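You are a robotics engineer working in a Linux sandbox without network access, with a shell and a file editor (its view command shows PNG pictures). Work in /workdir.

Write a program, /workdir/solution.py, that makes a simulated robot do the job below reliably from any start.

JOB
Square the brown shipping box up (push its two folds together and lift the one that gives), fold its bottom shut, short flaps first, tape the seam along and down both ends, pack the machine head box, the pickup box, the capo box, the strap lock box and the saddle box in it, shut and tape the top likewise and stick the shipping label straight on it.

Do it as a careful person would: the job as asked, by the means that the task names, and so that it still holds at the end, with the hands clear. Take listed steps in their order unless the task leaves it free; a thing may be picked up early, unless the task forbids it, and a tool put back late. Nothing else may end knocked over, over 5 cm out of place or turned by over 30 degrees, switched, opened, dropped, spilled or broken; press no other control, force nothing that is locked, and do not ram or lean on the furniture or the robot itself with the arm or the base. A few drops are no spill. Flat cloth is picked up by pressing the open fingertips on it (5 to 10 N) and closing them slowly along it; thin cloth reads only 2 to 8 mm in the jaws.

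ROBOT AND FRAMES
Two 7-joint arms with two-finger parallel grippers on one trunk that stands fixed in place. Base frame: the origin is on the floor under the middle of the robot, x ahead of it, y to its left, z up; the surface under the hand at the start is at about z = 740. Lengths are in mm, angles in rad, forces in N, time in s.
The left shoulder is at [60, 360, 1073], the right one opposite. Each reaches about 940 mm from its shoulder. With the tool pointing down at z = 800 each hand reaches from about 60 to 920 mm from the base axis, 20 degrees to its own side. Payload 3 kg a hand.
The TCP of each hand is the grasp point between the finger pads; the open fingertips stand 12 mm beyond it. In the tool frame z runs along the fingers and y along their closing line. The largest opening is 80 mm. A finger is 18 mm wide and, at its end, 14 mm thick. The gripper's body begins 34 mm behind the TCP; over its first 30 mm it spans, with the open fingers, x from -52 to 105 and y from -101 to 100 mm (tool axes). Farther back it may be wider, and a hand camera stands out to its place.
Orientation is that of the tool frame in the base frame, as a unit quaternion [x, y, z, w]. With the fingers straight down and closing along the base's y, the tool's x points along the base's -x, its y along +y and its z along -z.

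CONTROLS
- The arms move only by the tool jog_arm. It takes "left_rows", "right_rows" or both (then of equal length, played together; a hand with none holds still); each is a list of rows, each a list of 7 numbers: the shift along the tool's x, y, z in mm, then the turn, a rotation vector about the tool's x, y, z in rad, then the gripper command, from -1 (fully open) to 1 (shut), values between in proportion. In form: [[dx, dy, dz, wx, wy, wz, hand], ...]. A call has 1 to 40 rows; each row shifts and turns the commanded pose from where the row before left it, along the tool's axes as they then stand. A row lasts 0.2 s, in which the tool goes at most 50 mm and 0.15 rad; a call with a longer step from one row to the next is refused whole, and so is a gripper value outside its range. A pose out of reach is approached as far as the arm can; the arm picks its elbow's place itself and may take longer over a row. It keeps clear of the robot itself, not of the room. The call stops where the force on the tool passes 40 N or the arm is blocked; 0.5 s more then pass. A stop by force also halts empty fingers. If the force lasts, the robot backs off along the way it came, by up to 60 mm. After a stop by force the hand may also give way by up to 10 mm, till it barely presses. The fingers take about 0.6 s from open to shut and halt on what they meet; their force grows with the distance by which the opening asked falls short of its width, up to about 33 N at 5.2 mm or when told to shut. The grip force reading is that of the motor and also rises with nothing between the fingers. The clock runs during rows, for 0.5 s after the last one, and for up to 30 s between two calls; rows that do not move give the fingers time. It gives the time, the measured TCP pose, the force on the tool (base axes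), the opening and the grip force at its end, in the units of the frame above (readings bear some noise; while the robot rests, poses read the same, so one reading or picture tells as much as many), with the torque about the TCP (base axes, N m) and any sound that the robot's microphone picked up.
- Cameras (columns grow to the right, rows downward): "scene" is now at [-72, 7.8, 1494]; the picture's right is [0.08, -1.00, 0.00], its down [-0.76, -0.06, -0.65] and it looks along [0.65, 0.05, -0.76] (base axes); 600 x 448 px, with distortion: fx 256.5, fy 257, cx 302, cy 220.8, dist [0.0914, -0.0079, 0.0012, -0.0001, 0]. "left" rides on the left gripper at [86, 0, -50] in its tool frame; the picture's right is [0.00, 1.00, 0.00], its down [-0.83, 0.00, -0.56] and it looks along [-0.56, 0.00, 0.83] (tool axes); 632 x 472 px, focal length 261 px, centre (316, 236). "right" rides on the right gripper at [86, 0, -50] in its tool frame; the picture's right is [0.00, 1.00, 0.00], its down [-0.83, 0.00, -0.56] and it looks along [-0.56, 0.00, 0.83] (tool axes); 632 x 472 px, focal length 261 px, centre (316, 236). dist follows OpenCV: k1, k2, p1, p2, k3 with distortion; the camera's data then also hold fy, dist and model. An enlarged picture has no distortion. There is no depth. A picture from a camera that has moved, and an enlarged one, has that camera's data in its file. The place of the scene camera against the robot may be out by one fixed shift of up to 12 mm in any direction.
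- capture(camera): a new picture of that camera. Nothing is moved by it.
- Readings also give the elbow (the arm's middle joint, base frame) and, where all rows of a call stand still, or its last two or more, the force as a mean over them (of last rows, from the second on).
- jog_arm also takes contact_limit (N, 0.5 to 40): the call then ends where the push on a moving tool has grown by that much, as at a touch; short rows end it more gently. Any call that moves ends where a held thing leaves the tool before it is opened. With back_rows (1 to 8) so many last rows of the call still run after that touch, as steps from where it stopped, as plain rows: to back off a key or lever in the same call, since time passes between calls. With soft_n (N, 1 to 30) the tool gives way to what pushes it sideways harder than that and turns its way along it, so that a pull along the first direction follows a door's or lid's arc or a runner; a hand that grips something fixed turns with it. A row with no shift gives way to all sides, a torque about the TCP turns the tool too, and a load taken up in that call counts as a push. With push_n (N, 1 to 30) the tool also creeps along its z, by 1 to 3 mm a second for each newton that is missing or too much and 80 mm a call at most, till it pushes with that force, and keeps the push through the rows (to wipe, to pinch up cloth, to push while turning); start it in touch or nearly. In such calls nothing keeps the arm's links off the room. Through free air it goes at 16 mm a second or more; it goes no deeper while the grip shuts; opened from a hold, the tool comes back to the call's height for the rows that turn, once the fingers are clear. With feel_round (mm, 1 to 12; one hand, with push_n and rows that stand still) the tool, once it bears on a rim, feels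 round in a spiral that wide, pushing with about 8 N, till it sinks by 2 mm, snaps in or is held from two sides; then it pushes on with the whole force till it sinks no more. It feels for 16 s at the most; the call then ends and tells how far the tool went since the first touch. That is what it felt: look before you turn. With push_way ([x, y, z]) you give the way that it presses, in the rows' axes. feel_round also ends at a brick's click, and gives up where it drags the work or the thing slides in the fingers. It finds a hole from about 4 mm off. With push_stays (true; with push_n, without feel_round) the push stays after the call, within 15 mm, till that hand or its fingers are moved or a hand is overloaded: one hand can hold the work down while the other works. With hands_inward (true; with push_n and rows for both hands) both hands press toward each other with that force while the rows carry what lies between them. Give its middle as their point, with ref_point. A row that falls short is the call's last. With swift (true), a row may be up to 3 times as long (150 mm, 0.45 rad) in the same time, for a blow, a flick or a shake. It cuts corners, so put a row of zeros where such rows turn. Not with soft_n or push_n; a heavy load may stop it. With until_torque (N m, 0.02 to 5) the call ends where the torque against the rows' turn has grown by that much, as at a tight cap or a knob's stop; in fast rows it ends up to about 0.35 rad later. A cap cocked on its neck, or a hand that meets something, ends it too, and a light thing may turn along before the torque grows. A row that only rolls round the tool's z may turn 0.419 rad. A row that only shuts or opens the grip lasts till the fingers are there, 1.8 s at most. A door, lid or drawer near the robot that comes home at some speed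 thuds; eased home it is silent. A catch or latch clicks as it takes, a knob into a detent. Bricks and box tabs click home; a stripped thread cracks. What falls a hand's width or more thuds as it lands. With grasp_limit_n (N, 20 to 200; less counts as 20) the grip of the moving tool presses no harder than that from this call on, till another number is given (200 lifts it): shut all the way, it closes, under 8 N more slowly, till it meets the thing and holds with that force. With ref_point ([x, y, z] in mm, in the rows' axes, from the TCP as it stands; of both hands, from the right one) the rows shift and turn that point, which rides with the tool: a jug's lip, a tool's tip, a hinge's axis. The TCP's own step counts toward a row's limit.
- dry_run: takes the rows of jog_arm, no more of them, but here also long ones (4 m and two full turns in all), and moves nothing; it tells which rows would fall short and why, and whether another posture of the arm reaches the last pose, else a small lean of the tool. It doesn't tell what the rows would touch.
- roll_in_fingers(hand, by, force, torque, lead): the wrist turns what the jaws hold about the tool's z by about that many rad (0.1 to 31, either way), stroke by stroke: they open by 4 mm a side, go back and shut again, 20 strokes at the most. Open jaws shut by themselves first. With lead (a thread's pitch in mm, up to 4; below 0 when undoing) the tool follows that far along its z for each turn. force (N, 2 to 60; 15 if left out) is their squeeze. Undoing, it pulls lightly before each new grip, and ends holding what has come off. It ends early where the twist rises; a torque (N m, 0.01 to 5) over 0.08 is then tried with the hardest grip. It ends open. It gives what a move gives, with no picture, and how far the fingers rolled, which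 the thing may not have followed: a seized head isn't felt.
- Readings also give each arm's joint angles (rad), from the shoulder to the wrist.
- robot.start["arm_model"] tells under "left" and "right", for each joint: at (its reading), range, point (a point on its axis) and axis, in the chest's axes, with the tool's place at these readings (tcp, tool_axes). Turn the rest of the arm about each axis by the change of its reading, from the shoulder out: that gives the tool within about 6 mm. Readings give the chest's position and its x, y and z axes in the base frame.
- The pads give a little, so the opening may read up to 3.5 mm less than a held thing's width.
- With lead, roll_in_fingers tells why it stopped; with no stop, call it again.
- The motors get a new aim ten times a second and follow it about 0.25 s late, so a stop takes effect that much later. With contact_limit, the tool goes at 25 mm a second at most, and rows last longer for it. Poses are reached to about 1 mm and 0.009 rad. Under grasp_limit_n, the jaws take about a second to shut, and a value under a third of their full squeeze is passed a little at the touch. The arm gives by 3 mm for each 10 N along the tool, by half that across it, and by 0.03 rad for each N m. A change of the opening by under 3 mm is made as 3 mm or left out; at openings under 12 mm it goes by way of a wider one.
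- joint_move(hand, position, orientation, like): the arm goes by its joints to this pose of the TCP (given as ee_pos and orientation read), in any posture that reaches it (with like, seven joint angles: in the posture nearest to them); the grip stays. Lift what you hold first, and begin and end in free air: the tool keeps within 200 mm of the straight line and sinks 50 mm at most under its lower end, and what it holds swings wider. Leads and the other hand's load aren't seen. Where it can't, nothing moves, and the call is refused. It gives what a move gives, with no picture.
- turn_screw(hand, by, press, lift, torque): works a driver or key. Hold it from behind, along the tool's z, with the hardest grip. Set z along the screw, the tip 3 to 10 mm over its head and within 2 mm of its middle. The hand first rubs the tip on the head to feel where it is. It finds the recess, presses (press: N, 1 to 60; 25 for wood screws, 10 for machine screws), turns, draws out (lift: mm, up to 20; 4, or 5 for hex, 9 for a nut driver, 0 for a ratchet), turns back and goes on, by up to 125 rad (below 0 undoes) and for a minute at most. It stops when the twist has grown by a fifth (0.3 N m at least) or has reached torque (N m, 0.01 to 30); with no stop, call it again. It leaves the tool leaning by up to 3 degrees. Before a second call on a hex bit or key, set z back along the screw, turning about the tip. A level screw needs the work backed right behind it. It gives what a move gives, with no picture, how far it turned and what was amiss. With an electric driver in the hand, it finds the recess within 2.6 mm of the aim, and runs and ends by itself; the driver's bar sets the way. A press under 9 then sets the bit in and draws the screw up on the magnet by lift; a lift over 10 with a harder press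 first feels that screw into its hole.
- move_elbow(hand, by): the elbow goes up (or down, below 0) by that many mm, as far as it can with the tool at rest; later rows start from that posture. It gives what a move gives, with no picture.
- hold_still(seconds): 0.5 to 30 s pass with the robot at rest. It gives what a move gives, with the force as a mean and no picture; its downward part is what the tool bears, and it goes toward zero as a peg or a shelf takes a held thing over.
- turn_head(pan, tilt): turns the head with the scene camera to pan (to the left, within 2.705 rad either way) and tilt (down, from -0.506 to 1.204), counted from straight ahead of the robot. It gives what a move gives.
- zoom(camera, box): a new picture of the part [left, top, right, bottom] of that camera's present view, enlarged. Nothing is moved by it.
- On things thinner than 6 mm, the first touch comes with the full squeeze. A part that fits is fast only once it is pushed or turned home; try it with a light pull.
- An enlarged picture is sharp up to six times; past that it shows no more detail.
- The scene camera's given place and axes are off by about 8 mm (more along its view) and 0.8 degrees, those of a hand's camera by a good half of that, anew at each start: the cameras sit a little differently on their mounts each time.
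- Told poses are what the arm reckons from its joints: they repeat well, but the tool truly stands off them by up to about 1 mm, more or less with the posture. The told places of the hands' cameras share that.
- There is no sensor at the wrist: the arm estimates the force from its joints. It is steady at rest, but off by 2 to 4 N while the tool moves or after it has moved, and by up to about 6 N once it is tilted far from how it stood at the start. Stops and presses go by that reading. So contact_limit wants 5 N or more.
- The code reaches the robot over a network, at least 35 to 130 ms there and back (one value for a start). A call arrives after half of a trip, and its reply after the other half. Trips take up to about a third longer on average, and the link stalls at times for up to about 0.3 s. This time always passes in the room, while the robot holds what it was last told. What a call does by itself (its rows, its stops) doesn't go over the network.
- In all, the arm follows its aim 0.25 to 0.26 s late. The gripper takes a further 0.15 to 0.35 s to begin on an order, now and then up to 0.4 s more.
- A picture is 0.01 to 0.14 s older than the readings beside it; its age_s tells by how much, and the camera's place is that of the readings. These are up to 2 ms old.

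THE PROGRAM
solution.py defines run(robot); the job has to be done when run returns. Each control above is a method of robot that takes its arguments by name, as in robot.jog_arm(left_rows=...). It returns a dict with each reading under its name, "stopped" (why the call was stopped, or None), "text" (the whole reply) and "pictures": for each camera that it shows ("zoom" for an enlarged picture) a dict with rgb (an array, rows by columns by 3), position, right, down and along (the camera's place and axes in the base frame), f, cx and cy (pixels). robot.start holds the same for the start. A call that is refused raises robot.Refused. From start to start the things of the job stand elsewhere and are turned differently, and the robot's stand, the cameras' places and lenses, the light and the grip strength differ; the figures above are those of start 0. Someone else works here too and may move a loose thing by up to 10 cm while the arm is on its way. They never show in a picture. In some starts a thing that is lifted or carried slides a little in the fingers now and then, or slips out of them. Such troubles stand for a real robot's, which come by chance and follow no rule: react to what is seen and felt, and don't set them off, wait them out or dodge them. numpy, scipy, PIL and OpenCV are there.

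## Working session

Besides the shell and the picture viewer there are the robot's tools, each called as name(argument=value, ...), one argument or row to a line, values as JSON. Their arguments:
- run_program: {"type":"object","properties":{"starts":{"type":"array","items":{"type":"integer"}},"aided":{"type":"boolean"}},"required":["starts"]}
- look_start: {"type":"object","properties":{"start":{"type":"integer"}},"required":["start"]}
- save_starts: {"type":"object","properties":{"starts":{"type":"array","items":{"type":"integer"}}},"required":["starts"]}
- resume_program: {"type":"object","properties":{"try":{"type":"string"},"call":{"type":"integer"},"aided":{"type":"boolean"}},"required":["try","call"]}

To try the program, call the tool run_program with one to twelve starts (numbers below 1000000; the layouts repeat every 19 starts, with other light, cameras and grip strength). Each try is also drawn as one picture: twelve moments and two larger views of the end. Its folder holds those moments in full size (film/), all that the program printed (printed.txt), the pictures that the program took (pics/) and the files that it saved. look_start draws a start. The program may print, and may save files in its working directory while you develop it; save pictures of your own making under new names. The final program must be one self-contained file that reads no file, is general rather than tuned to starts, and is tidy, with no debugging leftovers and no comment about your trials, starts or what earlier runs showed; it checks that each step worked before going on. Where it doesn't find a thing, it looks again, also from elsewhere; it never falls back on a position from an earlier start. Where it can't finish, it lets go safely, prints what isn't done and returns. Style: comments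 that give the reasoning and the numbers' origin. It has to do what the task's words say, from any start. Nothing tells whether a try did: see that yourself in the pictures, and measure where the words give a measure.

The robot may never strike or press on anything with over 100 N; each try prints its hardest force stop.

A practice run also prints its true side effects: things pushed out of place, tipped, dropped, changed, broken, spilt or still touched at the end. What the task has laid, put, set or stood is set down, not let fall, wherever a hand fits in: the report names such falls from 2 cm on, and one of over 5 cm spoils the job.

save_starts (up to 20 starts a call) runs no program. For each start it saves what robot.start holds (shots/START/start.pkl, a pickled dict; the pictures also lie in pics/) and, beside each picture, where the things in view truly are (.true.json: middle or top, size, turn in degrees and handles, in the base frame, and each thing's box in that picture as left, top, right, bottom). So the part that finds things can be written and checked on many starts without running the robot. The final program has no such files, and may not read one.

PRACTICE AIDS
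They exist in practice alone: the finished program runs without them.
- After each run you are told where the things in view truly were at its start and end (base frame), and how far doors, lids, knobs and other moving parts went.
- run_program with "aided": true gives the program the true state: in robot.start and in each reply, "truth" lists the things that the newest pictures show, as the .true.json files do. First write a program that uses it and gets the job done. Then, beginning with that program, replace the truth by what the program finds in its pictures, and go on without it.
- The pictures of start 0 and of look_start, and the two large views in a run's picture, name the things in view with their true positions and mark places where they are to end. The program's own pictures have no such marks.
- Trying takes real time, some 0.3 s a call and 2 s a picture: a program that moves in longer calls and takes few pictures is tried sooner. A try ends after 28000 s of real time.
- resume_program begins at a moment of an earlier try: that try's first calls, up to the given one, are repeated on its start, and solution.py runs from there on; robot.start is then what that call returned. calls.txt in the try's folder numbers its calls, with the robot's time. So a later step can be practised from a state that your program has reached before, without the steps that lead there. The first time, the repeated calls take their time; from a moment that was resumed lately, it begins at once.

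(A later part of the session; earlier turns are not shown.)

View /tmp/m.png

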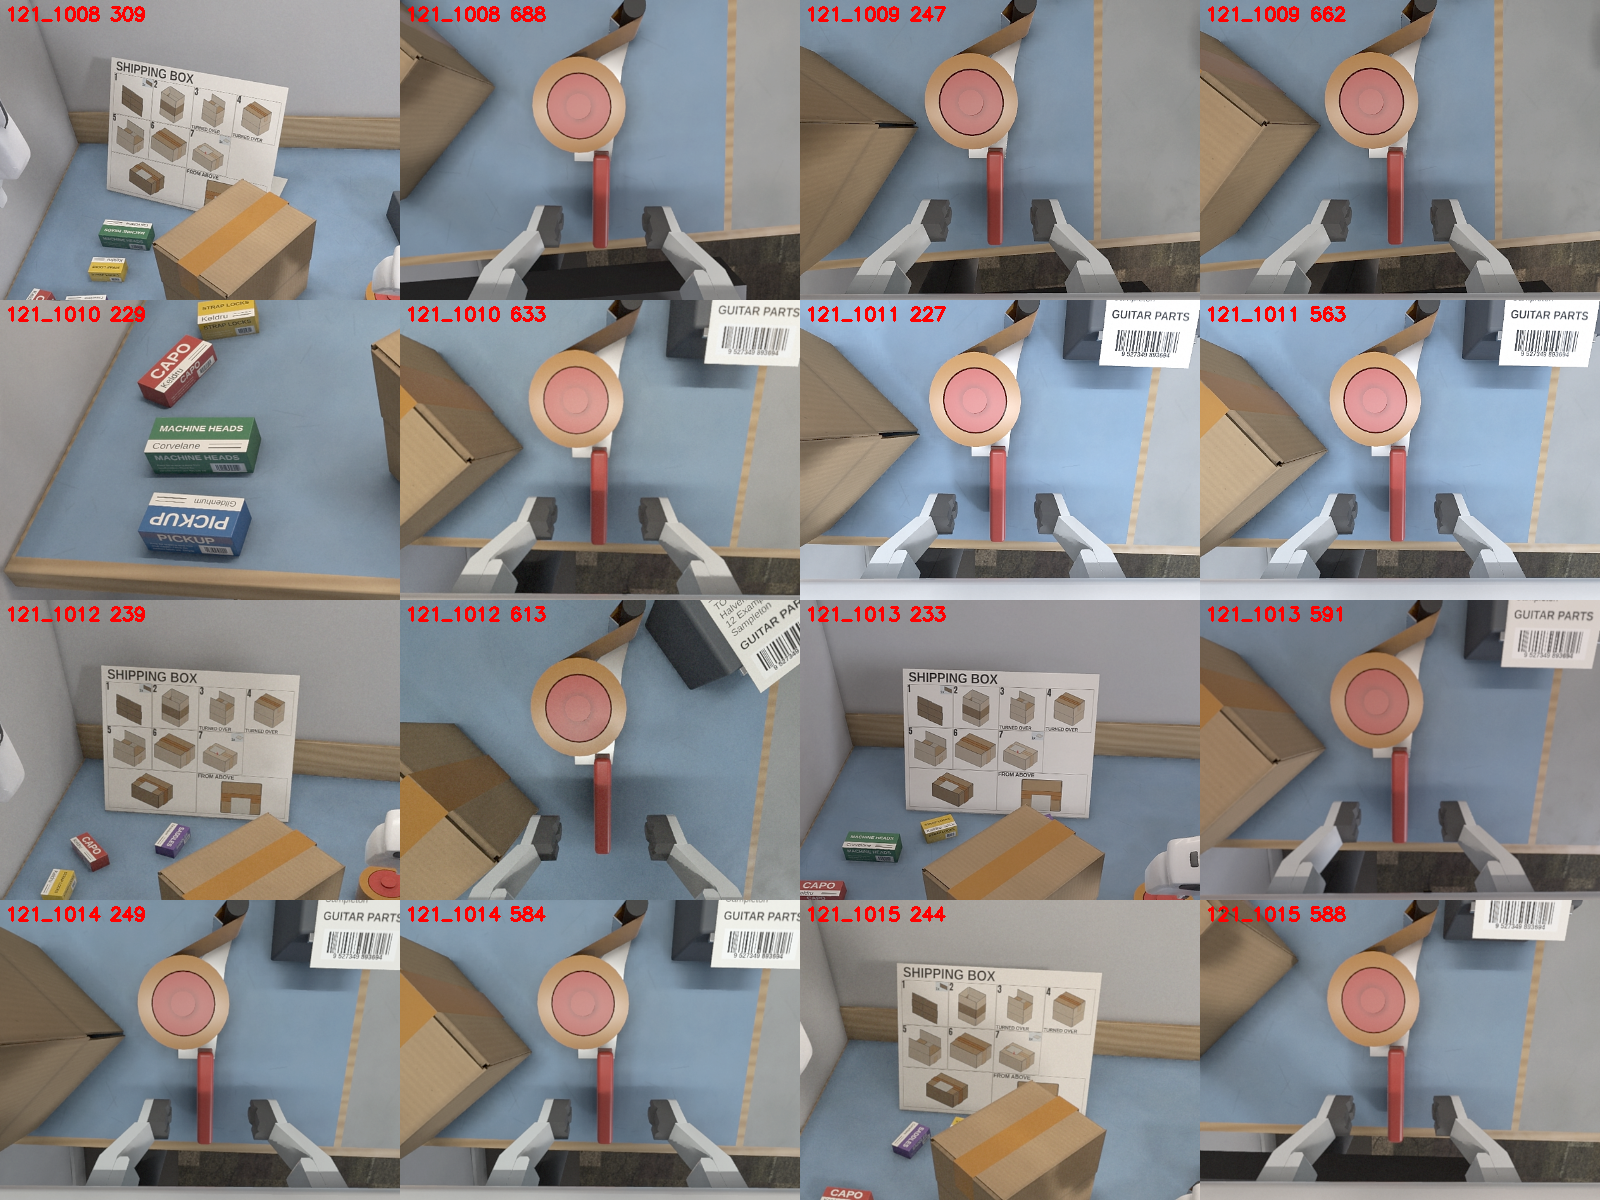

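```bash
cd /workdir && cat dev/slips.py; python3 dev/slips.py 2>&1 | cut -c1-170 | tail -50; sed -n 520,720p src/g_job.py
```

```text
exec(open('/workdir/dev/logs.py').read())
import re, glob, os
tot = 0; seen = set()
for d in sorted(glob.glob('/workdir/runs/*_start*')):
    if not os.path.exists(d + '/log.pkl') or not os.path.exists(d + '/trace.txt') or int(d.split('/')[-1][:3]) < 60: continue
    tr = open(d + '/trace.txt').read()
    if 'left the tool' not in tr: continue
    st = [(int(m[1]), int(m[0])) for m in re.findall(r'== step (\d+)\D.*?call (\d+)', tr)]
    prev = None; hist = []
    for n, name, r, kw in readings(d):
        if isinstance(r, str) or 'left_ee_pos' not in r: continue
        if r.get('stopped') and 'left the tool' in r['stopped']:
            h = 'left' if 'left hand' in r['stopped'] else 'right'; s = max([b for a, b in st if a <= n] or [-1]); p = np.array(r[h + '_ee_pos'])
            print(d[-14:], 'step', s, 'call', n, name, h, p.round(), 'from carton %.0f' % np.hypot(p[0] - 518, p[1] - 30), 'rose %.0f' % (p[2] - prev[h + '_ee_pos'][2]))
        prev = r
ns/084_start59 step 10 call 331 joint_move left [529. 460. 947.] from carton 430 rose 111
ns/084_start59 step 15 call 584 jog_arm right [ 461. -170.  887.] from carton 208 rose 121
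ns/086_start61 step 12 call 435 joint_move left [ 749.  279. 1089.] from carton 340 rose 259
ns/086_start68 step 6 call 279 jog_arm right [ 433. -230.  905.] from carton 274 rose 140
ns/092_start62 step 12 call 406 jog_arm left [536. 380. 795.] from carton 350 rose -67
ns/092_start68 step 1 call 82 joint_move left [661. -67. 840.] from carton 173 rose 3
ns/092_start72 step 13 call 418 jog_arm left [727. 167. 824.] from carton 250 rose 60
ns/093_start62 step 12 call 437 joint_move left [ 565.  164. 1063.] from carton 142 rose 234
ns/096_start61 step 6 call 222 jog_arm right [ 506. -234.  805.] from carton 264 rose -90
ns/096_start61 step 10 call 416 joint_move left [491. 336. 929.] from carton 307 rose 93
ns/100_start82 step 13 call 454 jog_arm left [515. 376. 825.] from carton 346 rose 61
ns/100_start84 step 13 call 474 jog_arm left [654. 295. 825.] from carton 298 rose 60
ns/100_start86 step 6 call 174 jog_arm right [ 508. -234.  906.] from carton 265 rose 139
ns/100_start86 step 10 call 400 joint_move left [569. 293. 894.] from carton 268 rose 59
ns/103_start96 step 6 call 243 joint_move right [ 396. -267.  896.] from carton 321 rose -371
/106_start1000 step 1 call 69 jog_arm left [617.  70. 826.] from carton 107 rose 61
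/106_start1000 step 1 call 122 joint_move left [610. 250. 861.] from carton 239 rose 36
/106_start1000 step 9 call 432 jog_arm left [415. 407. 839.] from carton 391 rose 60
/106_start1000 step 15 call 685 jog_arm right [ 383. -280.  859.] from carton 338 rose 92
/106_start1002 step 6 call 225 jog_arm right [ 508. -234.  889.] from carton 264 rose -6
/106_start1002 step 6 call 263 jog_arm right [ 507. -233.  851.] from carton 263 rose 86
/106_start1002 step 6 call 286 jog_arm right [ 504. -235.  847.] from carton 266 rose 80
/106_start1002 step 13 call 572 joint_move left [596. 284. 913.] from carton 266 rose 0
/106_start1005 step 1 call 61 jog_arm left [606. 237. 830.] from carton 225 rose 60
/106_start1005 step 9 call 384 jog_arm left [508. 425. 836.] from carton 395 rose 59
s/120_start122 step 15 call 526 jog_arm right [ 409. -268.  852.] from carton 317 rose 86

    def set_down(self):
        rig, (name, hand, grip, *_), pose = self.rig, self.held, self.free_place()
        _, near, down, lift = phases = within(pose, picking(hand, grip))
        rig.ready({0: phases}, {})
        rig.move(near, step=25)
        rig.move(down, step=4, contact_limit=6, may_stop=True)
        rig.grip({hand: self.goods[name].width + 24})
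        self.release(pose)
        rig.move(lift, step=25)

    def see_lie(self, name):
        """A small box that has slipped out of the fingers may lie on its side; it is then packed like that."""
        form = (lambda angle: GOODS[name].tipped(angle).solids(), [(0,), (90,)])
        self.sight.find(name, *form)
        # The head alone can't tell width from height. The hand looks towards the carton, which then hides nothing.
        point = self.where(name)[0]
        inwards = np.clip(heading(self.where(CARTON)[0] - point), -90, 90)
        self.sight.face("left" if point[1] > 0 else "right", point, inwards)
        angle, = self.sight.find(name, *form)
        self.goods[name] = GOODS[name].tipped(90 if angle > 45 else 0)
        self.expect(name, solids=self.goods[name].solids())

    def pack(self, name):
        """The two large boxes go to the carton's ends, on its short flaps; the others are piled up between them."""
        rig, box, number = self.rig, self.goods[name], list(GOODS).index(name)
        end = (-1, 1, 0, 0, 0)[number]
        floor = 2 * BOARD if end else BOARD + sum(below.height for below in list(self.goods.values())[2:number])
        if not self.pick(name):   # only an upright hand fits into the carton
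            self.set_down()
            if not self.pick(name):
                raise Failed(f"the {name} cannot be taken squarely")
        hand = self.held.hand
        leans = [end * lean for lean in (11, 6, 16)] if end else (0, 8, -8)
        keys = [(side, lean) for lean in leans for side in (1, -1)]
        _, (over, near, down, *shove, away) = self.approach(
            CARTON, lambda *key: stowing(box, hand, end, floor, *key), keys, {})
        rig.move(chain([over, near]), step=15)
        rig.move(down, step=4, contact_limit=5, may_stop=True)
        if not rig.holds(hand, box.width):
            raise Failed(f"the {name} has left the fingers")
        rig.grip({hand: box.width + 10})
        self.release()
        if end:
            rig.move(shove[0], step=15)
            rig.grip({hand: 0})
            rig.move(shove[1], step=6)
            rig.grip({hand: 80})
            rig.move(shove[2], step=6)
            rig.grip({hand: 50})
        rig.move(away, step=25)

    # ---- the label

    def peel_label(self):
        rig = self.rig
        # The hand has to lay it the same way round as it took it, or the glue would face up.
        side = max((1, -1), key=lambda side: min(
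            self.reserve(SHIPPING_LABEL, [peeling(side)], {"right": PEELING_JAWS[0]}),
            self.reserve(CARTON, [laying(side, lean) for lean in PIN_LEANS], {"left": 50, "right": 0})))
        _, (over, near, down, *pinch, peel) = self.approach(
            SHIPPING_LABEL, peeling, [(side,)], {"right": PEELING_JAWS[0]})
        feeder = self.where(SHIPPING_LABEL)
        self.expect(SHIPPING_LABEL, solids=LOOSE_LABEL)
        rig.move(chain([over, near]), step=20)
        rig.move(down, contact_limit=12)
        for phase, jaws in zip(pinch, PEELING_JAWS):
            rig.move(phase, step=3, jaws={"right": jaws})
        rig.grip({"right": 0})
        self.hold(SHIPPING_LABEL, "right", ORIGIN, [(0, 0, 60, 55), (0, 0, 95, 50)], side)
        self.things[FEEDER] = (feeder, LABEL[1:])
        rig.move(peel, step=5)
        if rig.opening("right") < 0.15:   # between the pads it reads 0.2 or more, but it may also hang by its glue
            with self.room.supposing({FEEDER: None, SHIPPING_LABEL: (feeder, LOOSE_LABEL)}):
                still_there = self.sight.look(SHIPPING_LABEL)
            if still_there:
                self.release()
                del self.things[FEEDER]
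                self.things[SHIPPING_LABEL] = (still_there.pose(), LOOSE_LABEL)
                raise Failed("the label has stayed on its feeder")

    def lay_label(self):
        rig = self.rig
        if not self.held:
            self.peel_label()
        keys = [(self.held.side, lean) for lean in PIN_LEANS]
        _, (over, near, laid, pin, leave, away) = self.approach(CARTON, laying, keys, {"left": 50})
        rig.move(chain([over, near]), step=15)
        rig.move(laid, step=4, turn=0.05)
        rig.move(pin, step=15, last=GENTLY)
        rig.grip({"right": 20})
        self.release()
        rig.move(leave, step=6)
        rig.move(away, step=20)

    def press_label(self):
        rig = self.rig
        _, (_, *dabs, away) = self.approach(CARTON, dabbing, [(1,), (-1,)], {"right": 40})
        for above, down in zip(dabs[::2], dabs[1::2]):
            rig.move(above)
            rig.move(down, step=GENTLY)
            rig.press("right", -Z, 8, 14)
            rig.move(above)
        rig.move(away)
        self.things[SHIPPING_LABEL] = (compose(self.where(CARTON), spot(LABEL_PLACE + 0.5 * Z)), LABEL[:1])
        rig.park()
        if not self.sight.look(SHIPPING_LABEL):
            raise Failed("the label is not to be seen on the carton")
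        askew = apart(self.where(SHIPPING_LABEL), self.where(CARTON))[1]
        if askew > 5:
            print(f"The label sits askew by {askew:.0f} degrees.")

    # ---- the whole

    def steps(self):
        """The job as (what is done, method, arguments)."""
        return [("find the things", self.sight.survey),
                ("make room", self.make_room),
                ("open the flat carton", self.open_carton),
                ("stand it bottom up", self.stand_bottom_up),
                ("set it square", self.set_square, BOTTOM_RIM, 134),
                ("fold its bottom shut", self.fold_flaps, BOTTOM_RIM),
                ("tape its bottom", self.tape_seam, BOTTOM_RIM),
                ("turn it over", self.turn_over),
                ("set it back in its place", self.set_square, TOP_RIM, 90),
                *((f"pack the {name}", self.pack, name) for name in GOODS),
                ("fold its top shut", self.fold_flaps, TOP_RIM),
                ("tape its top", self.tape_seam, TOP_RIM),
                ("lay the label on it", self.lay_label),
                ("press the label down", self.press_label)]

    def review(self, failed):
        """Someone else works here too: if things have been moved, or a step has failed, the way is cleared again."""
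        for name in GOODS.keys() & self.dropped.keys():
            self.see_lie(name)
            del self.dropped[name]
        if self.work and failed and self.shear <= OPENED:
            self.see_opening()
        if self.work and (self.sight.look_round() or failed):
            (self.clear_goods if self.shear > OPENED else self.make_room)()

    def let_go(self):
        """Gets the hands off the work after a step has gone wrong, and puts down what they hold."""
        rig = self.rig
        rig.reply = rig.robot.hold_still(seconds=1)   # emptied jaws take a moment to shut
        if self.held and self.held.name != SHIPPING_LABEL and rig.opening(self.held.hand) < 10:
            self.dropped[self.held.name] = self.held.home
            self.release(self.held.home)   # it is sought when it is next wanted
        for hand in ("right", "left"):
            rig.back_off(hand, holding=bool(self.held) and hand == self.held.hand)
        if self.held and self.held.name != SHIPPING_LABEL:
            (self.put_gun_back if self.held.name == TAPE_GUN else self.set_down)()
        rig.park()

    def do(self, what, step, *arguments):
        """Tries a step up to six times; tells whether it is done."""
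        troubles = (Failed, self.rig.robot.Refused)
        for tried in range(6):
            try:
                if tried:
                    self.let_go()
                self.review(failed=tried > 0)
                step(*arguments)
                return True
            except troubles as trouble:
                print(f"Could not {what}: {trouble}.")
        with suppress(*troubles):
            self.let_go()
        return False
```

run_program(
  starts=[1016,1017,1018,1019,1020,1021,1022,1023],
)

```text
start 1016: the program ran to its end; ended at 1173 s after 717 calls; force stops 0; side effects: none; picture: runs/122_start1016/film.png
truly, at the start (base frame, mm): brown shipping box middle [412.0, 186.0, 742.0], turned -80.0 degrees; machine head box middle [425.0, 393.0, 759.0], turned 63.0 degrees; brown shipping box inside top [368.0, 178.0, 829.0], turned -80.0 degrees; pickup box middle [297.0, 440.0, 758.0], turned -85.0 degrees; capo box middle [703.0, 165.0, 754.0], turned 151.0 degrees; strap lock box middle [638.0, 311.0, 755.0], turned -166.0 degrees; saddle box middle [647.0, 50.0, 752.0], turned -29.0 degrees; shipping label middle [691.0, -357.0, 815.0], turned -65.0 degrees; brown shipping box back top flap middle [536.0, 34.0, 752.0], turned to 0.0 degrees (shut 90.0, open 0.0); brown shipping box back wall middle [443.0, 17.0, 752.0], turned to 178.0 degrees (shut 90.0, open 0.0); brown shipping box left wall middle [407.0, 215.0, 749.0], turned to 2.0 degrees (shut 90.0, open 0.0); brown shipping box left top flap middle [496.0, 231.0, 749.0], turned to 0.0 degrees (shut 90.0, open 0.0); brown shipping box left bottom flap middle [318.0, 199.0, 749.0], turned to 0.0 degrees (shut 90.0, open 0.0); brown shipping box front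 top flap middle [505.0, 203.0, 742.0], turned to 0.0 degrees (shut 90.0, open 0.0); brown shipping box back bottom flap middle [350.0, 0.0, 752.0], turned to 0.0 degrees (shut 90.0, open 0.0); red tape gun middle [441.0, -238.0, 769.0], turned 17.0 degrees
truly, at the end (base frame, mm): brown shipping box middle [445.0, -31.0, 792.0], turned 131.0 degrees; machine head box middle [468.0, 106.0, 766.0], turned 39.0 degrees; brown shipping box inside top [511.0, 27.0, 748.0], turned 131.0 degrees; pickup box middle [545.0, -54.0, 765.0], turned 41.0 degrees; capo box middle [500.0, 20.0, 757.0], turned 40.0 degrees; strap lock box middle [502.0, 19.0, 786.0], turned 41.0 degrees; saddle box middle [502.0, 18.0, 814.0], turned 41.0 degrees; shipping label middle [490.0, 9.0, 845.0], turned 41.0 degrees
truly, parts that move: brown shipping box back top flap turns from 90 (shut) to 0 (open) degrees: 0 at the start, -0.3 to 90.3 on the way, 90.2 at the end; brown shipping box back wall turns from 90 (shut) to 0 (open) degrees: 178 at the start, 79.9 to 178 on the way, 90.8 at the end; brown shipping box left wall turns from 90 (shut) to 0 (open) degrees: 2 at the start, 2 to 100.1 on the way, 89.2 at the end; brown shipping box left top flap turns from 90 (shut) to 0 (open) degrees: 0 at the start, -1.2 to 90 on the way, 89.9 at the end; brown shipping box left bottom flap turns from 90 (shut) to 0 (open) degrees: 0 at the start, -0.2 to 90.8 on the way, 89.7 at the end; brown shipping box front top flap turns from 90 (shut) to 0 (open) degrees: 0 at the start, -0.7 to 90.3 on the way, 90.2 at the end; brown shipping box back bottom flap turns from 90 (shut) to 0 (open) degrees: 0 at the start, -9.5 to 90.3 on the way, 90 at the end; brown shipping box front bottom flap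 turns from 90 (shut) to 0 (open) degrees: 0 at the start, -0.3 to 90.3 on the way, 90 at the end

start 1017: the program ran to its end; ended at 1094 s after 717 calls; force stops 0; side effects: none; picture: runs/122_start1017/film.png
truly, at the start (base frame, mm): brown shipping box middle [535.0, 171.0, 742.0], turned -90.0 degrees; machine head box middle [733.0, 194.0, 759.0], turned -51.0 degrees; brown shipping box inside top [490.0, 171.0, 829.0], turned -90.0 degrees; pickup box middle [531.0, 372.0, 758.0], turned -179.0 degrees; capo box middle [585.0, 459.0, 754.0], turned 119.0 degrees; strap lock box middle [734.0, 356.0, 755.0], turned -129.0 degrees; saddle box middle [720.0, 15.0, 752.0], turned 67.0 degrees; shipping label middle [680.0, -380.0, 815.0], turned -90.0 degrees; brown shipping box back wall middle [535.0, -1.0, 752.0], turned to 178.0 degrees (shut 90.0, open 0.0); brown shipping box back bottom flap middle [441.0, -1.0, 752.0], turned to 0.0 degrees (shut 90.0, open 0.0); brown shipping box back top flap middle [629.0, -1.0, 752.0], turned to 0.0 degrees (shut 90.0, open 0.0); red tape gun middle [549.0, -216.0, 769.0], turned 2.0 degrees; brown shipping box left bottom flap middle [445.0, 200.0, 749.0], turned to 0.0 degrees (shut 90.0, open 0.0); brown shipping box front bottom flap middle [441.0, 171.0, 742.0], turned to 0.0 degrees (shut 90.0, open 0.0); brown shipping box left wall middle [535.0, 200.0, 749.0], turned to 2.0 degrees (shut 90.0, open 0.0); brown shipping box front top flap middle [629.0, 171.0, 742.0], turned to 0.0 degrees (shut 90.0, open 0.0)
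truly, at the end (base frame, mm): brown shipping box middle [446.0, -35.0, 792.0], turned 133.0 degrees; machine head box middle [457.0, 100.0, 766.0], turned -136.0 degrees; brown shipping box inside top [510.0, 24.0, 748.0], turned 133.0 degrees; pickup box middle [548.0, -53.0, 765.0], turned -137.0 degrees; capo box middle [498.0, 20.0, 757.0], turned -137.0 degrees; strap lock box middle [499.0, 18.0, 786.0], turned 43.0 degrees; saddle box middle [499.0, 17.0, 814.0], turned -137.0 degrees; shipping label middle [489.0, 6.0, 845.0], turned 43.0 degrees
truly, parts that move: brown shipping box back wall turns from 90 (shut) to 0 (open) degrees: 178 at the start, 80.5 to 178 on the way, 91.5 at the end; brown shipping box back bottom flap turns from 90 (shut) to 0 (open) degrees: 0 at the start, -8.4 to 90.3 on the way, 90 at the end; brown shipping box back top flap turns from 90 (shut) to 0 (open) degrees: 0 at the start, -0.1 to 90.3 on the way, 90.2 at the end; brown shipping box left bottom flap turns from 90 (shut) to 0 (open) degrees: 0 at the start, 0 to 90.4 on the way, 89.7 at the end; brown shipping box front bottom flap turns from 90 (shut) to 0 (open) degrees: 0 at the start, -0.3 to 90.3 on the way, 90 at the end; brown shipping box left wall turns from 90 (shut) to 0 (open) degrees: 2 at the start, 2 to 99.5 on the way, 88.5 at the end; brown shipping box front top flap turns from 90 (shut) to 0 (open) degrees: 0 at the start, -0.9 to 90.3 on the way, 90.2 at the end; brown shipping box left top flap turns from 90 (shut) to 0 (open) degrees: 0 at the start, -1.1 to 90 on the way, 89.9 at the end
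Could not tape its top: stopped in row 4 (right hand): the held thing left the tool; the commanded pose is now the measured one.

start 1018: the program ran to its end; ended at 1554 s after 909 calls; force stops 0; side effects: none; picture: runs/122_start1018/film.png
truly, at the start (base frame, mm): brown shipping box middle [418.0, 205.0, 742.0], turned -65.0 degrees; machine head box middle [504.0, 436.0, 759.0], turned -84.0 degrees; brown shipping box inside top [378.0, 186.0, 829.0], turned -65.0 degrees; pickup box middle [370.0, 399.0, 758.0], turned 35.0 degrees; capo box middle [705.0, 399.0, 754.0], turned 84.0 degrees; strap lock box middle [655.0, 276.0, 755.0], turned -50.0 degrees; saddle box middle [691.0, -63.0, 752.0], turned 75.0 degrees; shipping label middle [489.0, -379.0, 815.0], turned -111.0 degrees; brown shipping box back top flap middle [577.0, 90.0, 752.0], turned to 0.0 degrees (shut 90.0, open 0.0); brown shipping box back wall middle [492.0, 49.0, 752.0], turned to 178.0 degrees (shut 90.0, open 0.0); red tape gun middle [516.0, -208.0, 769.0], turned 5.0 degrees; brown shipping box left top flap middle [488.0, 270.0, 749.0], turned to 0.0 degrees (shut 90.0, open 0.0); brown shipping box left wall middle [406.0, 231.0, 749.0], turned to 2.0 degrees (shut 90.0, open 0.0); shipping box leaflet middle [868.0, 75.0, 873.0], turned -97.0 degrees; brown shipping box back bottom flap middle [407.0, 9.0, 752.0], turned to 0.0 degrees (shut 90.0, open 0.0); brown shipping box front top flap middle [504.0, 245.0, 742.0], turned to 0.0 degrees (shut 90.0, open 0.0)
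truly, at the end (base frame, mm): brown shipping box middle [451.0, -7.0, 792.0], turned 134.0 degrees; machine head box middle [438.0, 106.0, 766.0], turned 44.0 degrees; brown shipping box inside top [514.0, 54.0, 748.0], turned 134.0 degrees; pickup box middle [587.0, 8.0, 765.0], turned 44.0 degrees; capo box middle [502.0, 46.0, 757.0], turned -136.0 degrees; strap lock box middle [506.0, 45.0, 786.0], turned -136.0 degrees; saddle box middle [505.0, 45.0, 814.0], turned -136.0 degrees; shipping label middle [495.0, 33.0, 845.0], turned 44.0 degrees; brown shipping box right top flap middle [463.0, 107.0, 839.0], turned to 89.9 degrees (shut 90.0, open 0.0)
truly, parts that move: brown shipping box back top flap turns from 90 (shut) to 0 (open) degrees: 0 at the start, -0.4 to 90.3 on the way, 90.2 at the end; brown shipping box back wall turns from 90 (shut) to 0 (open) degrees: 178 at the start, 83.7 to 178 on the way, 90.2 at the end; brown shipping box left top flap turns from 90 (shut) to 0 (open) degrees: 0 at the start, -1.2 to 90 on the way, 89.9 at the end; brown shipping box left wall turns from 90 (shut) to 0 (open) degrees: 2 at the start, 2 to 96.3 on the way, 89.8 at the end; brown shipping box back bottom flap turns from 90 (shut) to 0 (open) degrees: 0 at the start, -8.5 to 90.3 on the way, 90 at the end; brown shipping box front top flap turns from 90 (shut) to 0 (open) degrees: 0 at the start, -0.9 to 90.3 on the way, 90.2 at the end; brown shipping box left bottom flap turns from 90 (shut) to 0 (open) degrees: 0 at the start, -0.4 to 90.2 on the way, 89.7 at the end; brown shipping box front bottom flap turns from 90 (shut) to 0 (open) degrees: 0 at the start, -0.1 to 90.3 on the way, 90 at the end
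Could not tape its bottom: stopped in row 5 (right hand): the held thing left the tool; the commanded pose is now the measured one.
Could not tape its bottom: no posture of the arms serves for the move.
Could not tape its bottom: no posture of the arms serves for the move.
Could not tape its bottom: no posture of the arms serves for the move.

start 1019: the program ran to its end; ended at 995 s after 558 calls; force stops 0; side effects: none; picture: runs/122_start1019/film.png
truly, at the start (base frame, mm): brown shipping box middle [372.0, 176.0, 742.0], turned -91.0 degrees; machine head box middle [415.0, 397.0, 759.0], turned -90.0 degrees; brown shipping box inside top [327.0, 177.0, 829.0], turned -91.0 degrees; pickup box middle [320.0, 425.0, 758.0], turned 25.0 degrees; capo box middle [485.0, 365.0, 754.0], turned 77.0 degrees; strap lock box middle [664.0, 444.0, 755.0], turned 172.0 degrees; saddle box middle [632.0, 67.0, 752.0], turned 167.0 degrees; shipping label middle [584.0, -415.0, 815.0], turned -74.0 degrees; brown shipping box back wall middle [369.0, 4.0, 752.0], turned to 178.0 degrees (shut 90.0, open 0.0); brown shipping box back top flap middle [463.0, 3.0, 752.0], turned to 0.0 degrees (shut 90.0, open 0.0); brown shipping box back bottom flap middle [275.0, 6.0, 752.0], turned to 0.0 degrees (shut 90.0, open 0.0); brown shipping box front top flap middle [466.0, 174.0, 742.0], turned to 0.0 degrees (shut 90.0, open 0.0); brown shipping box left wall middle [373.0, 205.0, 749.0], turned to 2.0 degrees (shut 90.0, open 0.0); brown shipping box left top flap middle [463.0, 204.0, 749.0], turned to 0.0 degrees (shut 90.0, open 0.0); brown shipping box front bottom flap middle [278.0, 178.0, 742.0], turned to 0.0 degrees (shut 90.0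, open 0.0); brown shipping box left bottom flap middle [282.0, 207.0, 749.0], turned to 0.0 degrees (shut 90.0, open 0.0)
truly, at the end (base frame, mm): brown shipping box middle [448.0, 12.0, 877.0], turned -36.0 degrees; machine head box middle [415.0, 397.0, 759.0], turned -90.0 degrees; brown shipping box inside top [500.0, 83.0, 922.0], turned -36.0 degrees; pickup box middle [320.0, 425.0, 758.0], turned 25.0 degrees; capo box middle [485.0, 365.0, 754.0], turned 77.0 degrees; strap lock box middle [664.0, 444.0, 755.0], turned 172.0 degrees; saddle box middle [620.0, 340.0, 752.0], turned -180.0 degrees; shipping label middle [584.0, -415.0, 815.0], turned -74.0 degrees; brown shipping box left bottom flap middle [441.0, 125.0, 924.0], turned to 90.0 degrees (shut 90.0, open 0.0); brown shipping box left wall middle [406.0, 151.0, 877.0], turned to 89.3 degrees (shut 90.0, open 0.0); brown shipping box back bottom flap middle [527.0, 117.0, 928.0], turned to 90.3 degrees (shut 90.0, open 0.0); brown shipping box front bottom flap middle [474.0, 47.0, 928.0], turned to 90.3 degrees (shut 90.0, open 0.0); brown shipping box back wall middle [553.0, 153.0, 877.0], turned to 90.7 degrees (shut 90.0, open 0.0); brown shipping box left top flap middle [405.0, 152.0, 787.0], turned to -1.1 degrees (shut 90.0, open 0.0)
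truly, parts that move: brown shipping box back wall turns from 90 (shut) to 0 (open) degrees: 178 at the start, 79.8 to 178 on the way, 90.7 at the end; brown shipping box back top flap turns from 90 (shut) to 0 (open) degrees: 0 at the start, -0.2 to 2.4 on the way, 2 at the end; brown shipping box back bottom flap turns from 90 (shut) to 0 (open) degrees: 0 at the start, -8.2 to 90.3 on the way, 90.3 at the end; brown shipping box front top flap turns from 90 (shut) to 0 (open) degrees: 0 at the start, 0 to 1.5 on the way, 0.3 at the end; brown shipping box left wall turns from 90 (shut) to 0 (open) degrees: 2 at the start, 2 to 100.2 on the way, 89.3 at the end; brown shipping box left top flap turns from 90 (shut) to 0 (open) degrees: 0 at the start, -1.2 to 0 on the way, -1.1 at the end; brown shipping box front bottom flap turns from 90 (shut) to 0 (open) degrees: 0 at the start, 0 to 90.3 on the way, 90.3 at the end; brown shipping box left bottom flap turns from 90 (shut) to 0 (open) degrees: 0 at the start, 0 to 91.4 on the way, 90 at the end
Could not tape its bottom: no posture of the arms serves for the move.
Could not tape its bottom: no posture of the arms serves for the move.
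Could not tape its bottom: no posture of the arms serves for the move.
Could not tape its bottom: no posture of the arms serves for the move.
Could not tape its bottom: no posture of the arms serves for the move.
Could not tape its bottom: no posture of the arms serves for the move.
Not done: tape its bottom, turn it over, set it back in its place, pack the machine head box, pack the pickup box, pack the capo box, pack the strap lock box, pack the saddle box, fold its top shut, tape its top, lay the label on it, press the label down.

start 1020: the program ran to its end; ended at 1079 s after 699 calls; force stops 0; side effects: none; picture: runs/122_start1020/film.png
truly, at the start (base frame, mm): brown shipping box middle [497.0, 162.0, 742.0], turned -94.0 degrees; machine head box middle [616.0, 475.0, 759.0], turned 23.0 degrees; brown shipping box inside top [453.0, 166.0, 829.0], turned -94.0 degrees; pickup box middle [463.0, 466.0, 758.0], turned -49.0 degrees; capo box middle [633.0, 337.0, 754.0], turned 42.0 degrees; strap lock box middle [793.0, 187.0, 755.0], turned -173.0 degrees; saddle box middle [739.0, 86.0, 752.0], turned 167.0 degrees; shipping label middle [584.0, -392.0, 815.0], turned -126.0 degrees; brown shipping box back top flap middle [578.0, -16.0, 752.0], turned to 0.0 degrees (shut 90.0, open 0.0); brown shipping box left bottom flap middle [409.0, 198.0, 749.0], turned to 0.0 degrees (shut 90.0, open 0.0); brown shipping box back wall middle [484.0, -9.0, 752.0], turned to 178.0 degrees (shut 90.0, open 0.0); brown shipping box left wall middle [499.0, 191.0, 749.0], turned to 2.0 degrees (shut 90.0, open 0.0); brown shipping box front bottom flap middle [403.0, 169.0, 742.0], turned to 0.0 degrees (shut 90.0, open 0.0); red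 tape gun middle [565.0, -198.0, 769.0], turned 4.0 degrees; brown shipping box front top flap middle [591.0, 155.0, 742.0], turned to 0.0 degrees (shut 90.0, open 0.0); brown shipping box left top flap middle [590.0, 184.0, 749.0], turned to 0.0 degrees (shut 90.0, open 0.0)
truly, at the end (base frame, mm): brown shipping box middle [442.0, -30.0, 792.0], turned 131.0 degrees; machine head box middle [444.0, 85.0, 766.0], turned -145.0 degrees; brown shipping box inside top [508.0, 28.0, 748.0], turned 131.0 degrees; pickup box middle [547.0, -55.0, 765.0], turned 41.0 degrees; capo box middle [498.0, 23.0, 757.0], turned -139.0 degrees; strap lock box middle [500.0, 20.0, 786.0], turned 41.0 degrees; saddle box middle [498.0, 20.0, 814.0], turned -139.0 degrees; shipping label middle [486.0, 8.0, 845.0], turned 41.0 degrees
truly, parts that move: brown shipping box back top flap turns from 90 (shut) to 0 (open) degrees: 0 at the start, -0.4 to 90.3 on the way, 90.2 at the end; brown shipping box left bottom flap turns from 90 (shut) to 0 (open) degrees: 0 at the start, -0.2 to 90.7 on the way, 89.7 at the end; brown shipping box back wall turns from 90 (shut) to 0 (open) degrees: 178 at the start, 81.6 to 178 on the way, 90.6 at the end; brown shipping box left wall turns from 90 (shut) to 0 (open) degrees: 2 at the start, 2 to 98.4 on the way, 89.4 at the end; brown shipping box front bottom flap turns from 90 (shut) to 0 (open) degrees: 0 at the start, 0 to 90.3 on the way, 90 at the end; brown shipping box front top flap turns from 90 (shut) to 0 (open) degrees: 0 at the start, -0.6 to 90.3 on the way, 90.2 at the end; brown shipping box left top flap turns from 90 (shut) to 0 (open) degrees: 0 at the start, -1.3 to 90 on the way, 89.9 at the end; brown shipping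 box back bottom flap turns from 90 (shut) to 0 (open) degrees: 0 at the start, -9.2 to 90.3 on the way, 90 at the end

start 1021: the program ran to its end; ended at 1044 s after 706 calls; force stops 0; side effects: none; picture: runs/122_start1021/film.png
truly, at the start (base frame, mm): brown shipping box middle [535.0, 171.0, 742.0], turned -90.0 degrees; machine head box middle [510.0, 380.0, 759.0], turned -86.0 degrees; brown shipping box inside top [490.0, 171.0, 829.0], turned -90.0 degrees; pickup box middle [425.0, 375.0, 758.0], turned -89.0 degrees; capo box middle [780.0, 333.0, 754.0], turned -160.0 degrees; strap lock box middle [599.0, 457.0, 755.0], turned -52.0 degrees; saddle box middle [812.0, 98.0, 752.0], turned 102.0 degrees; shipping label middle [680.0, -380.0, 815.0], turned -90.0 degrees; brown shipping box back wall middle [535.0, -1.0, 752.0], turned to 178.0 degrees (shut 90.0, open 0.0); brown shipping box back bottom flap middle [441.0, -1.0, 752.0], turned to 0.0 degrees (shut 90.0, open 0.0); brown shipping box back top flap middle [629.0, -1.0, 752.0], turned to 0.0 degrees (shut 90.0, open 0.0); red tape gun middle [549.0, -216.0, 769.0], turned 2.0 degrees; brown shipping box front bottom flap middle [441.0, 171.0, 742.0], turned to 0.0 degrees (shut 90.0, open 0.0); brown shipping box left wall middle [535.0, 200.0, 749.0], turned to 2.0 degrees (shut 90.0, open 0.0); brown shipping box front top flap middle [629.0, 171.0, 742.0], turned to 0.0 degrees (shut 90.0, open 0.0); brown shipping box left bottom flap middle [445.0, 200.0, 749.0], turned to 0.0 degrees (shut 90.0, open 0.0)
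truly, at the end (base frame, mm): brown shipping box middle [447.0, -35.0, 792.0], turned 132.0 degrees; machine head box middle [437.0, 77.0, 766.0], turned -138.0 degrees; brown shipping box inside top [513.0, 23.0, 748.0], turned 132.0 degrees; pickup box middle [582.0, -26.0, 765.0], turned -139.0 degrees; capo box middle [501.0, 17.0, 757.0], turned 41.0 degrees; strap lock box middle [503.0, 15.0, 786.0], turned -139.0 degrees; saddle box middle [504.0, 16.0, 814.0], turned -138.0 degrees; shipping label middle [492.0, 2.0, 845.0], turned 42.0 degrees
truly, parts that move: brown shipping box back wall turns from 90 (shut) to 0 (open) degrees: 178 at the start, 80.7 to 178 on the way, 90.5 at the end; brown shipping box back bottom flap turns from 90 (shut) to 0 (open) degrees: 0 at the start, -9.4 to 90.3 on the way, 90 at the end; brown shipping box back top flap turns from 90 (shut) to 0 (open) degrees: 0 at the start, -0.2 to 90.3 on the way, 90.2 at the end; brown shipping box front bottom flap turns from 90 (shut) to 0 (open) degrees: 0 at the start, 0 to 90.3 on the way, 90 at the end; brown shipping box left wall turns from 90 (shut) to 0 (open) degrees: 2 at the start, 2 to 99.3 on the way, 89.5 at the end; brown shipping box front top flap turns from 90 (shut) to 0 (open) degrees: 0 at the start, -0.5 to 90.3 on the way, 90.2 at the end; brown shipping box left bottom flap turns from 90 (shut) to 0 (open) degrees: 0 at the start, -0.1 to 90.6 on the way, 89.7 at the end; brown shipping box left top flap turns from 90 (shut) to 0 (open) degrees: 0 at the start, -1.2 to 90 on the way, 89.9 at the end
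Could not pack the machine head box: stopped in row 3 (left hand): the held thing left the tool; the commanded pose is now the measured one.

start 1022: the program ran to its end; ended at 1002 s after 658 calls; force stops 0; side effects: none; picture: runs/122_start1022/film.png
truly, at the start (base frame, mm): brown shipping box middle [466.0, 166.0, 742.0], turned -93.0 degrees; machine head box middle [476.0, 439.0, 759.0], turned -77.0 degrees; brown shipping box inside top [421.0, 168.0, 829.0], turned -93.0 degrees; pickup box middle [371.0, 366.0, 758.0], turned -82.0 degrees; capo box middle [642.0, 395.0, 754.0], turned 56.0 degrees; strap lock box middle [677.0, 274.0, 755.0], turned -104.0 degrees; saddle box middle [728.0, 151.0, 752.0], turned -87.0 degrees; shipping label middle [764.0, -322.0, 815.0], turned -73.0 degrees; brown shipping box back bottom flap middle [363.0, -1.0, 752.0], turned to 0.0 degrees (shut 90.0, open 0.0); brown shipping box back wall middle [458.0, -6.0, 752.0], turned to 178.0 degrees (shut 90.0, open 0.0); brown shipping box back top flap middle [552.0, -10.0, 752.0], turned to 0.0 degrees (shut 90.0, open 0.0); red tape gun middle [531.0, -197.0, 769.0], turned 11.0 degrees; brown shipping box front bottom flap middle [372.0, 170.0, 742.0], turned to 0.0 degrees (shut 90.0, open 0.0); brown shipping box left bottom flap middle [377.0, 199.0, 749.0], turned to 0.0 degrees (shut 90.0, open 0.0); brown shipping box left wall middle [467.0, 195.0, 749.0], turned to 2.0 degrees (shut 90.0, open 0.0); brown shipping box front top flap middle [560.0, 161.0, 742.0], turned to 0.0 degrees (shut 90.0, open 0.0)
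truly, at the end (base frame, mm): brown shipping box middle [463.0, -22.0, 792.0], turned 135.0 degrees; machine head box middle [472.0, 116.0, 766.0], turned -135.0 degrees; brown shipping box inside top [525.0, 40.0, 748.0], turned 135.0 degrees; pickup box middle [592.0, 10.0, 765.0], turned -129.0 degrees; capo box middle [515.0, 35.0, 757.0], turned -135.0 degrees; strap lock box middle [517.0, 34.0, 786.0], turned 44.0 degrees; saddle box middle [516.0, 32.0, 814.0], turned 45.0 degrees; shipping label middle [507.0, 18.0, 845.0], turned 45.0 degrees
truly, parts that move: brown shipping box back bottom flap turns from 90 (shut) to 0 (open) degrees: 0 at the start, -8.4 to 90.3 on the way, 90 at the end; brown shipping box back wall turns from 90 (shut) to 0 (open) degrees: 178 at the start, 79.5 to 178 on the way, 90.6 at the end; brown shipping box back top flap turns from 90 (shut) to 0 (open) degrees: 0 at the start, 0 to 90.3 on the way, 90.2 at the end; brown shipping box front bottom flap turns from 90 (shut) to 0 (open) degrees: 0 at the start, -0.1 to 90.3 on the way, 90 at the end; brown shipping box left bottom flap turns from 90 (shut) to 0 (open) degrees: 0 at the start, -0.1 to 90.6 on the way, 89.7 at the end; brown shipping box left wall turns from 90 (shut) to 0 (open) degrees: 2 at the start, 2 to 100.5 on the way, 89.4 at the end; brown shipping box front top flap turns from 90 (shut) to 0 (open) degrees: 0 at the start, -0.3 to 90.3 on the way, 90.2 at the end; brown shipping box left top flap turns from 90 (shut) to 0 (open) degrees: 0 at the start, -1 to 90 on the way, 89.9 at the end

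start 1023: the program ran to its end; ended at 1091 s after 707 calls; force stops 0; side effects: none; picture: runs/122_start1023/film.png
truly, at the start (base frame, mm): brown shipping box middle [597.0, 217.0, 742.0], turned -63.0 degrees; machine head box middle [630.0, 425.0, 759.0], turned -127.0 degrees; brown shipping box inside top [557.0, 197.0, 829.0], turned -63.0 degrees; pickup box middle [520.0, 476.0, 758.0], turned 89.0 degrees; capo box middle [788.0, 535.0, 754.0], turned 16.0 degrees; strap lock box middle [733.0, 437.0, 755.0], turned 74.0 degrees; saddle box middle [832.0, 309.0, 752.0], turned 115.0 degrees; shipping label middle [894.0, -311.0, 815.0], turned -117.0 degrees; brown shipping box back bottom flap middle [589.0, 22.0, 752.0], turned to 0.0 degrees (shut 90.0, open 0.0); brown shipping box right bottom flap middle [606.0, -3.0, 745.0], turned to -0.0 degrees (shut 90.0, open 0.0); brown shipping box back wall middle [674.0, 64.0, 752.0], turned to 178.0 degrees (shut 90.0, open 0.0); red tape gun middle [647.0, -200.0, 769.0], turned -18.0 degrees; brown shipping box front bottom flap middle [512.0, 175.0, 742.0], turned to 0.0 degrees (shut 90.0, open 0.0); brown shipping box left bottom flap middle [503.0, 203.0, 749.0], turned to 0.0 degrees (shut 90.0, open 0.0); brown shipping box left wall middle [583.0, 243.0, 749.0], turned to 2.0 degrees (shut 90.0, open 0.0); brown shipping box left top flap middle [664.0, 284.0, 749.0], turned to 0.0 degrees (shut 90.0, open 0.0)
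truly, at the end (base frame, mm): brown shipping box middle [515.0, -26.0, 792.0], turned 126.0 degrees; machine head box middle [519.0, 87.0, 766.0], turned 37.0 degrees; brown shipping box inside top [586.0, 25.0, 748.0], turned 126.0 degrees; pickup box middle [656.0, -27.0, 765.0], turned 35.0 degrees; capo box middle [575.0, 19.0, 757.0], turned -144.0 degrees; strap lock box middle [578.0, 18.0, 786.0], turned -145.0 degrees; saddle box middle [576.0, 18.0, 814.0], turned -144.0 degrees; shipping label middle [563.0, 10.0, 845.0], turned 36.0 degrees
truly, parts that move: brown shipping box back bottom flap turns from 90 (shut) to 0 (open) degrees: 0 at the start, -9.4 to 90.3 on the way, 90 at the end; brown shipping box right bottom flap turns from 90 (shut) to 0 (open) degrees: -0 at the start, -0.1 to 90 on the way, 89.7 at the end; brown shipping box back wall turns from 90 (shut) to 0 (open) degrees: 178 at the start, 80.4 to 178 on the way, 90.2 at the end; brown shipping box front bottom flap turns from 90 (shut) to 0 (open) degrees: 0 at the start, 0 to 90.3 on the way, 90 at the end; brown shipping box left bottom flap turns from 90 (shut) to 0 (open) degrees: 0 at the start, -0.1 to 90 on the way, 89.7 at the end; brown shipping box left wall turns from 90 (shut) to 0 (open) degrees: 2 at the start, 2 to 99.6 on the way, 89.8 at the end; brown shipping box left top flap turns from 90 (shut) to 0 (open) degrees: 0 at the start, -1.3 to 90 on the way, 89.9 at the end; brown shipping box back top flap turns from 90 (shut) to 0 (open) degrees: 0 at the start, -0.5 to 90.3 on the way, 90.2 at the end
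Could not pack the capo box: stopped in row 3 (left hand): the held thing left the tool; the commanded pose is now the measured one.
```

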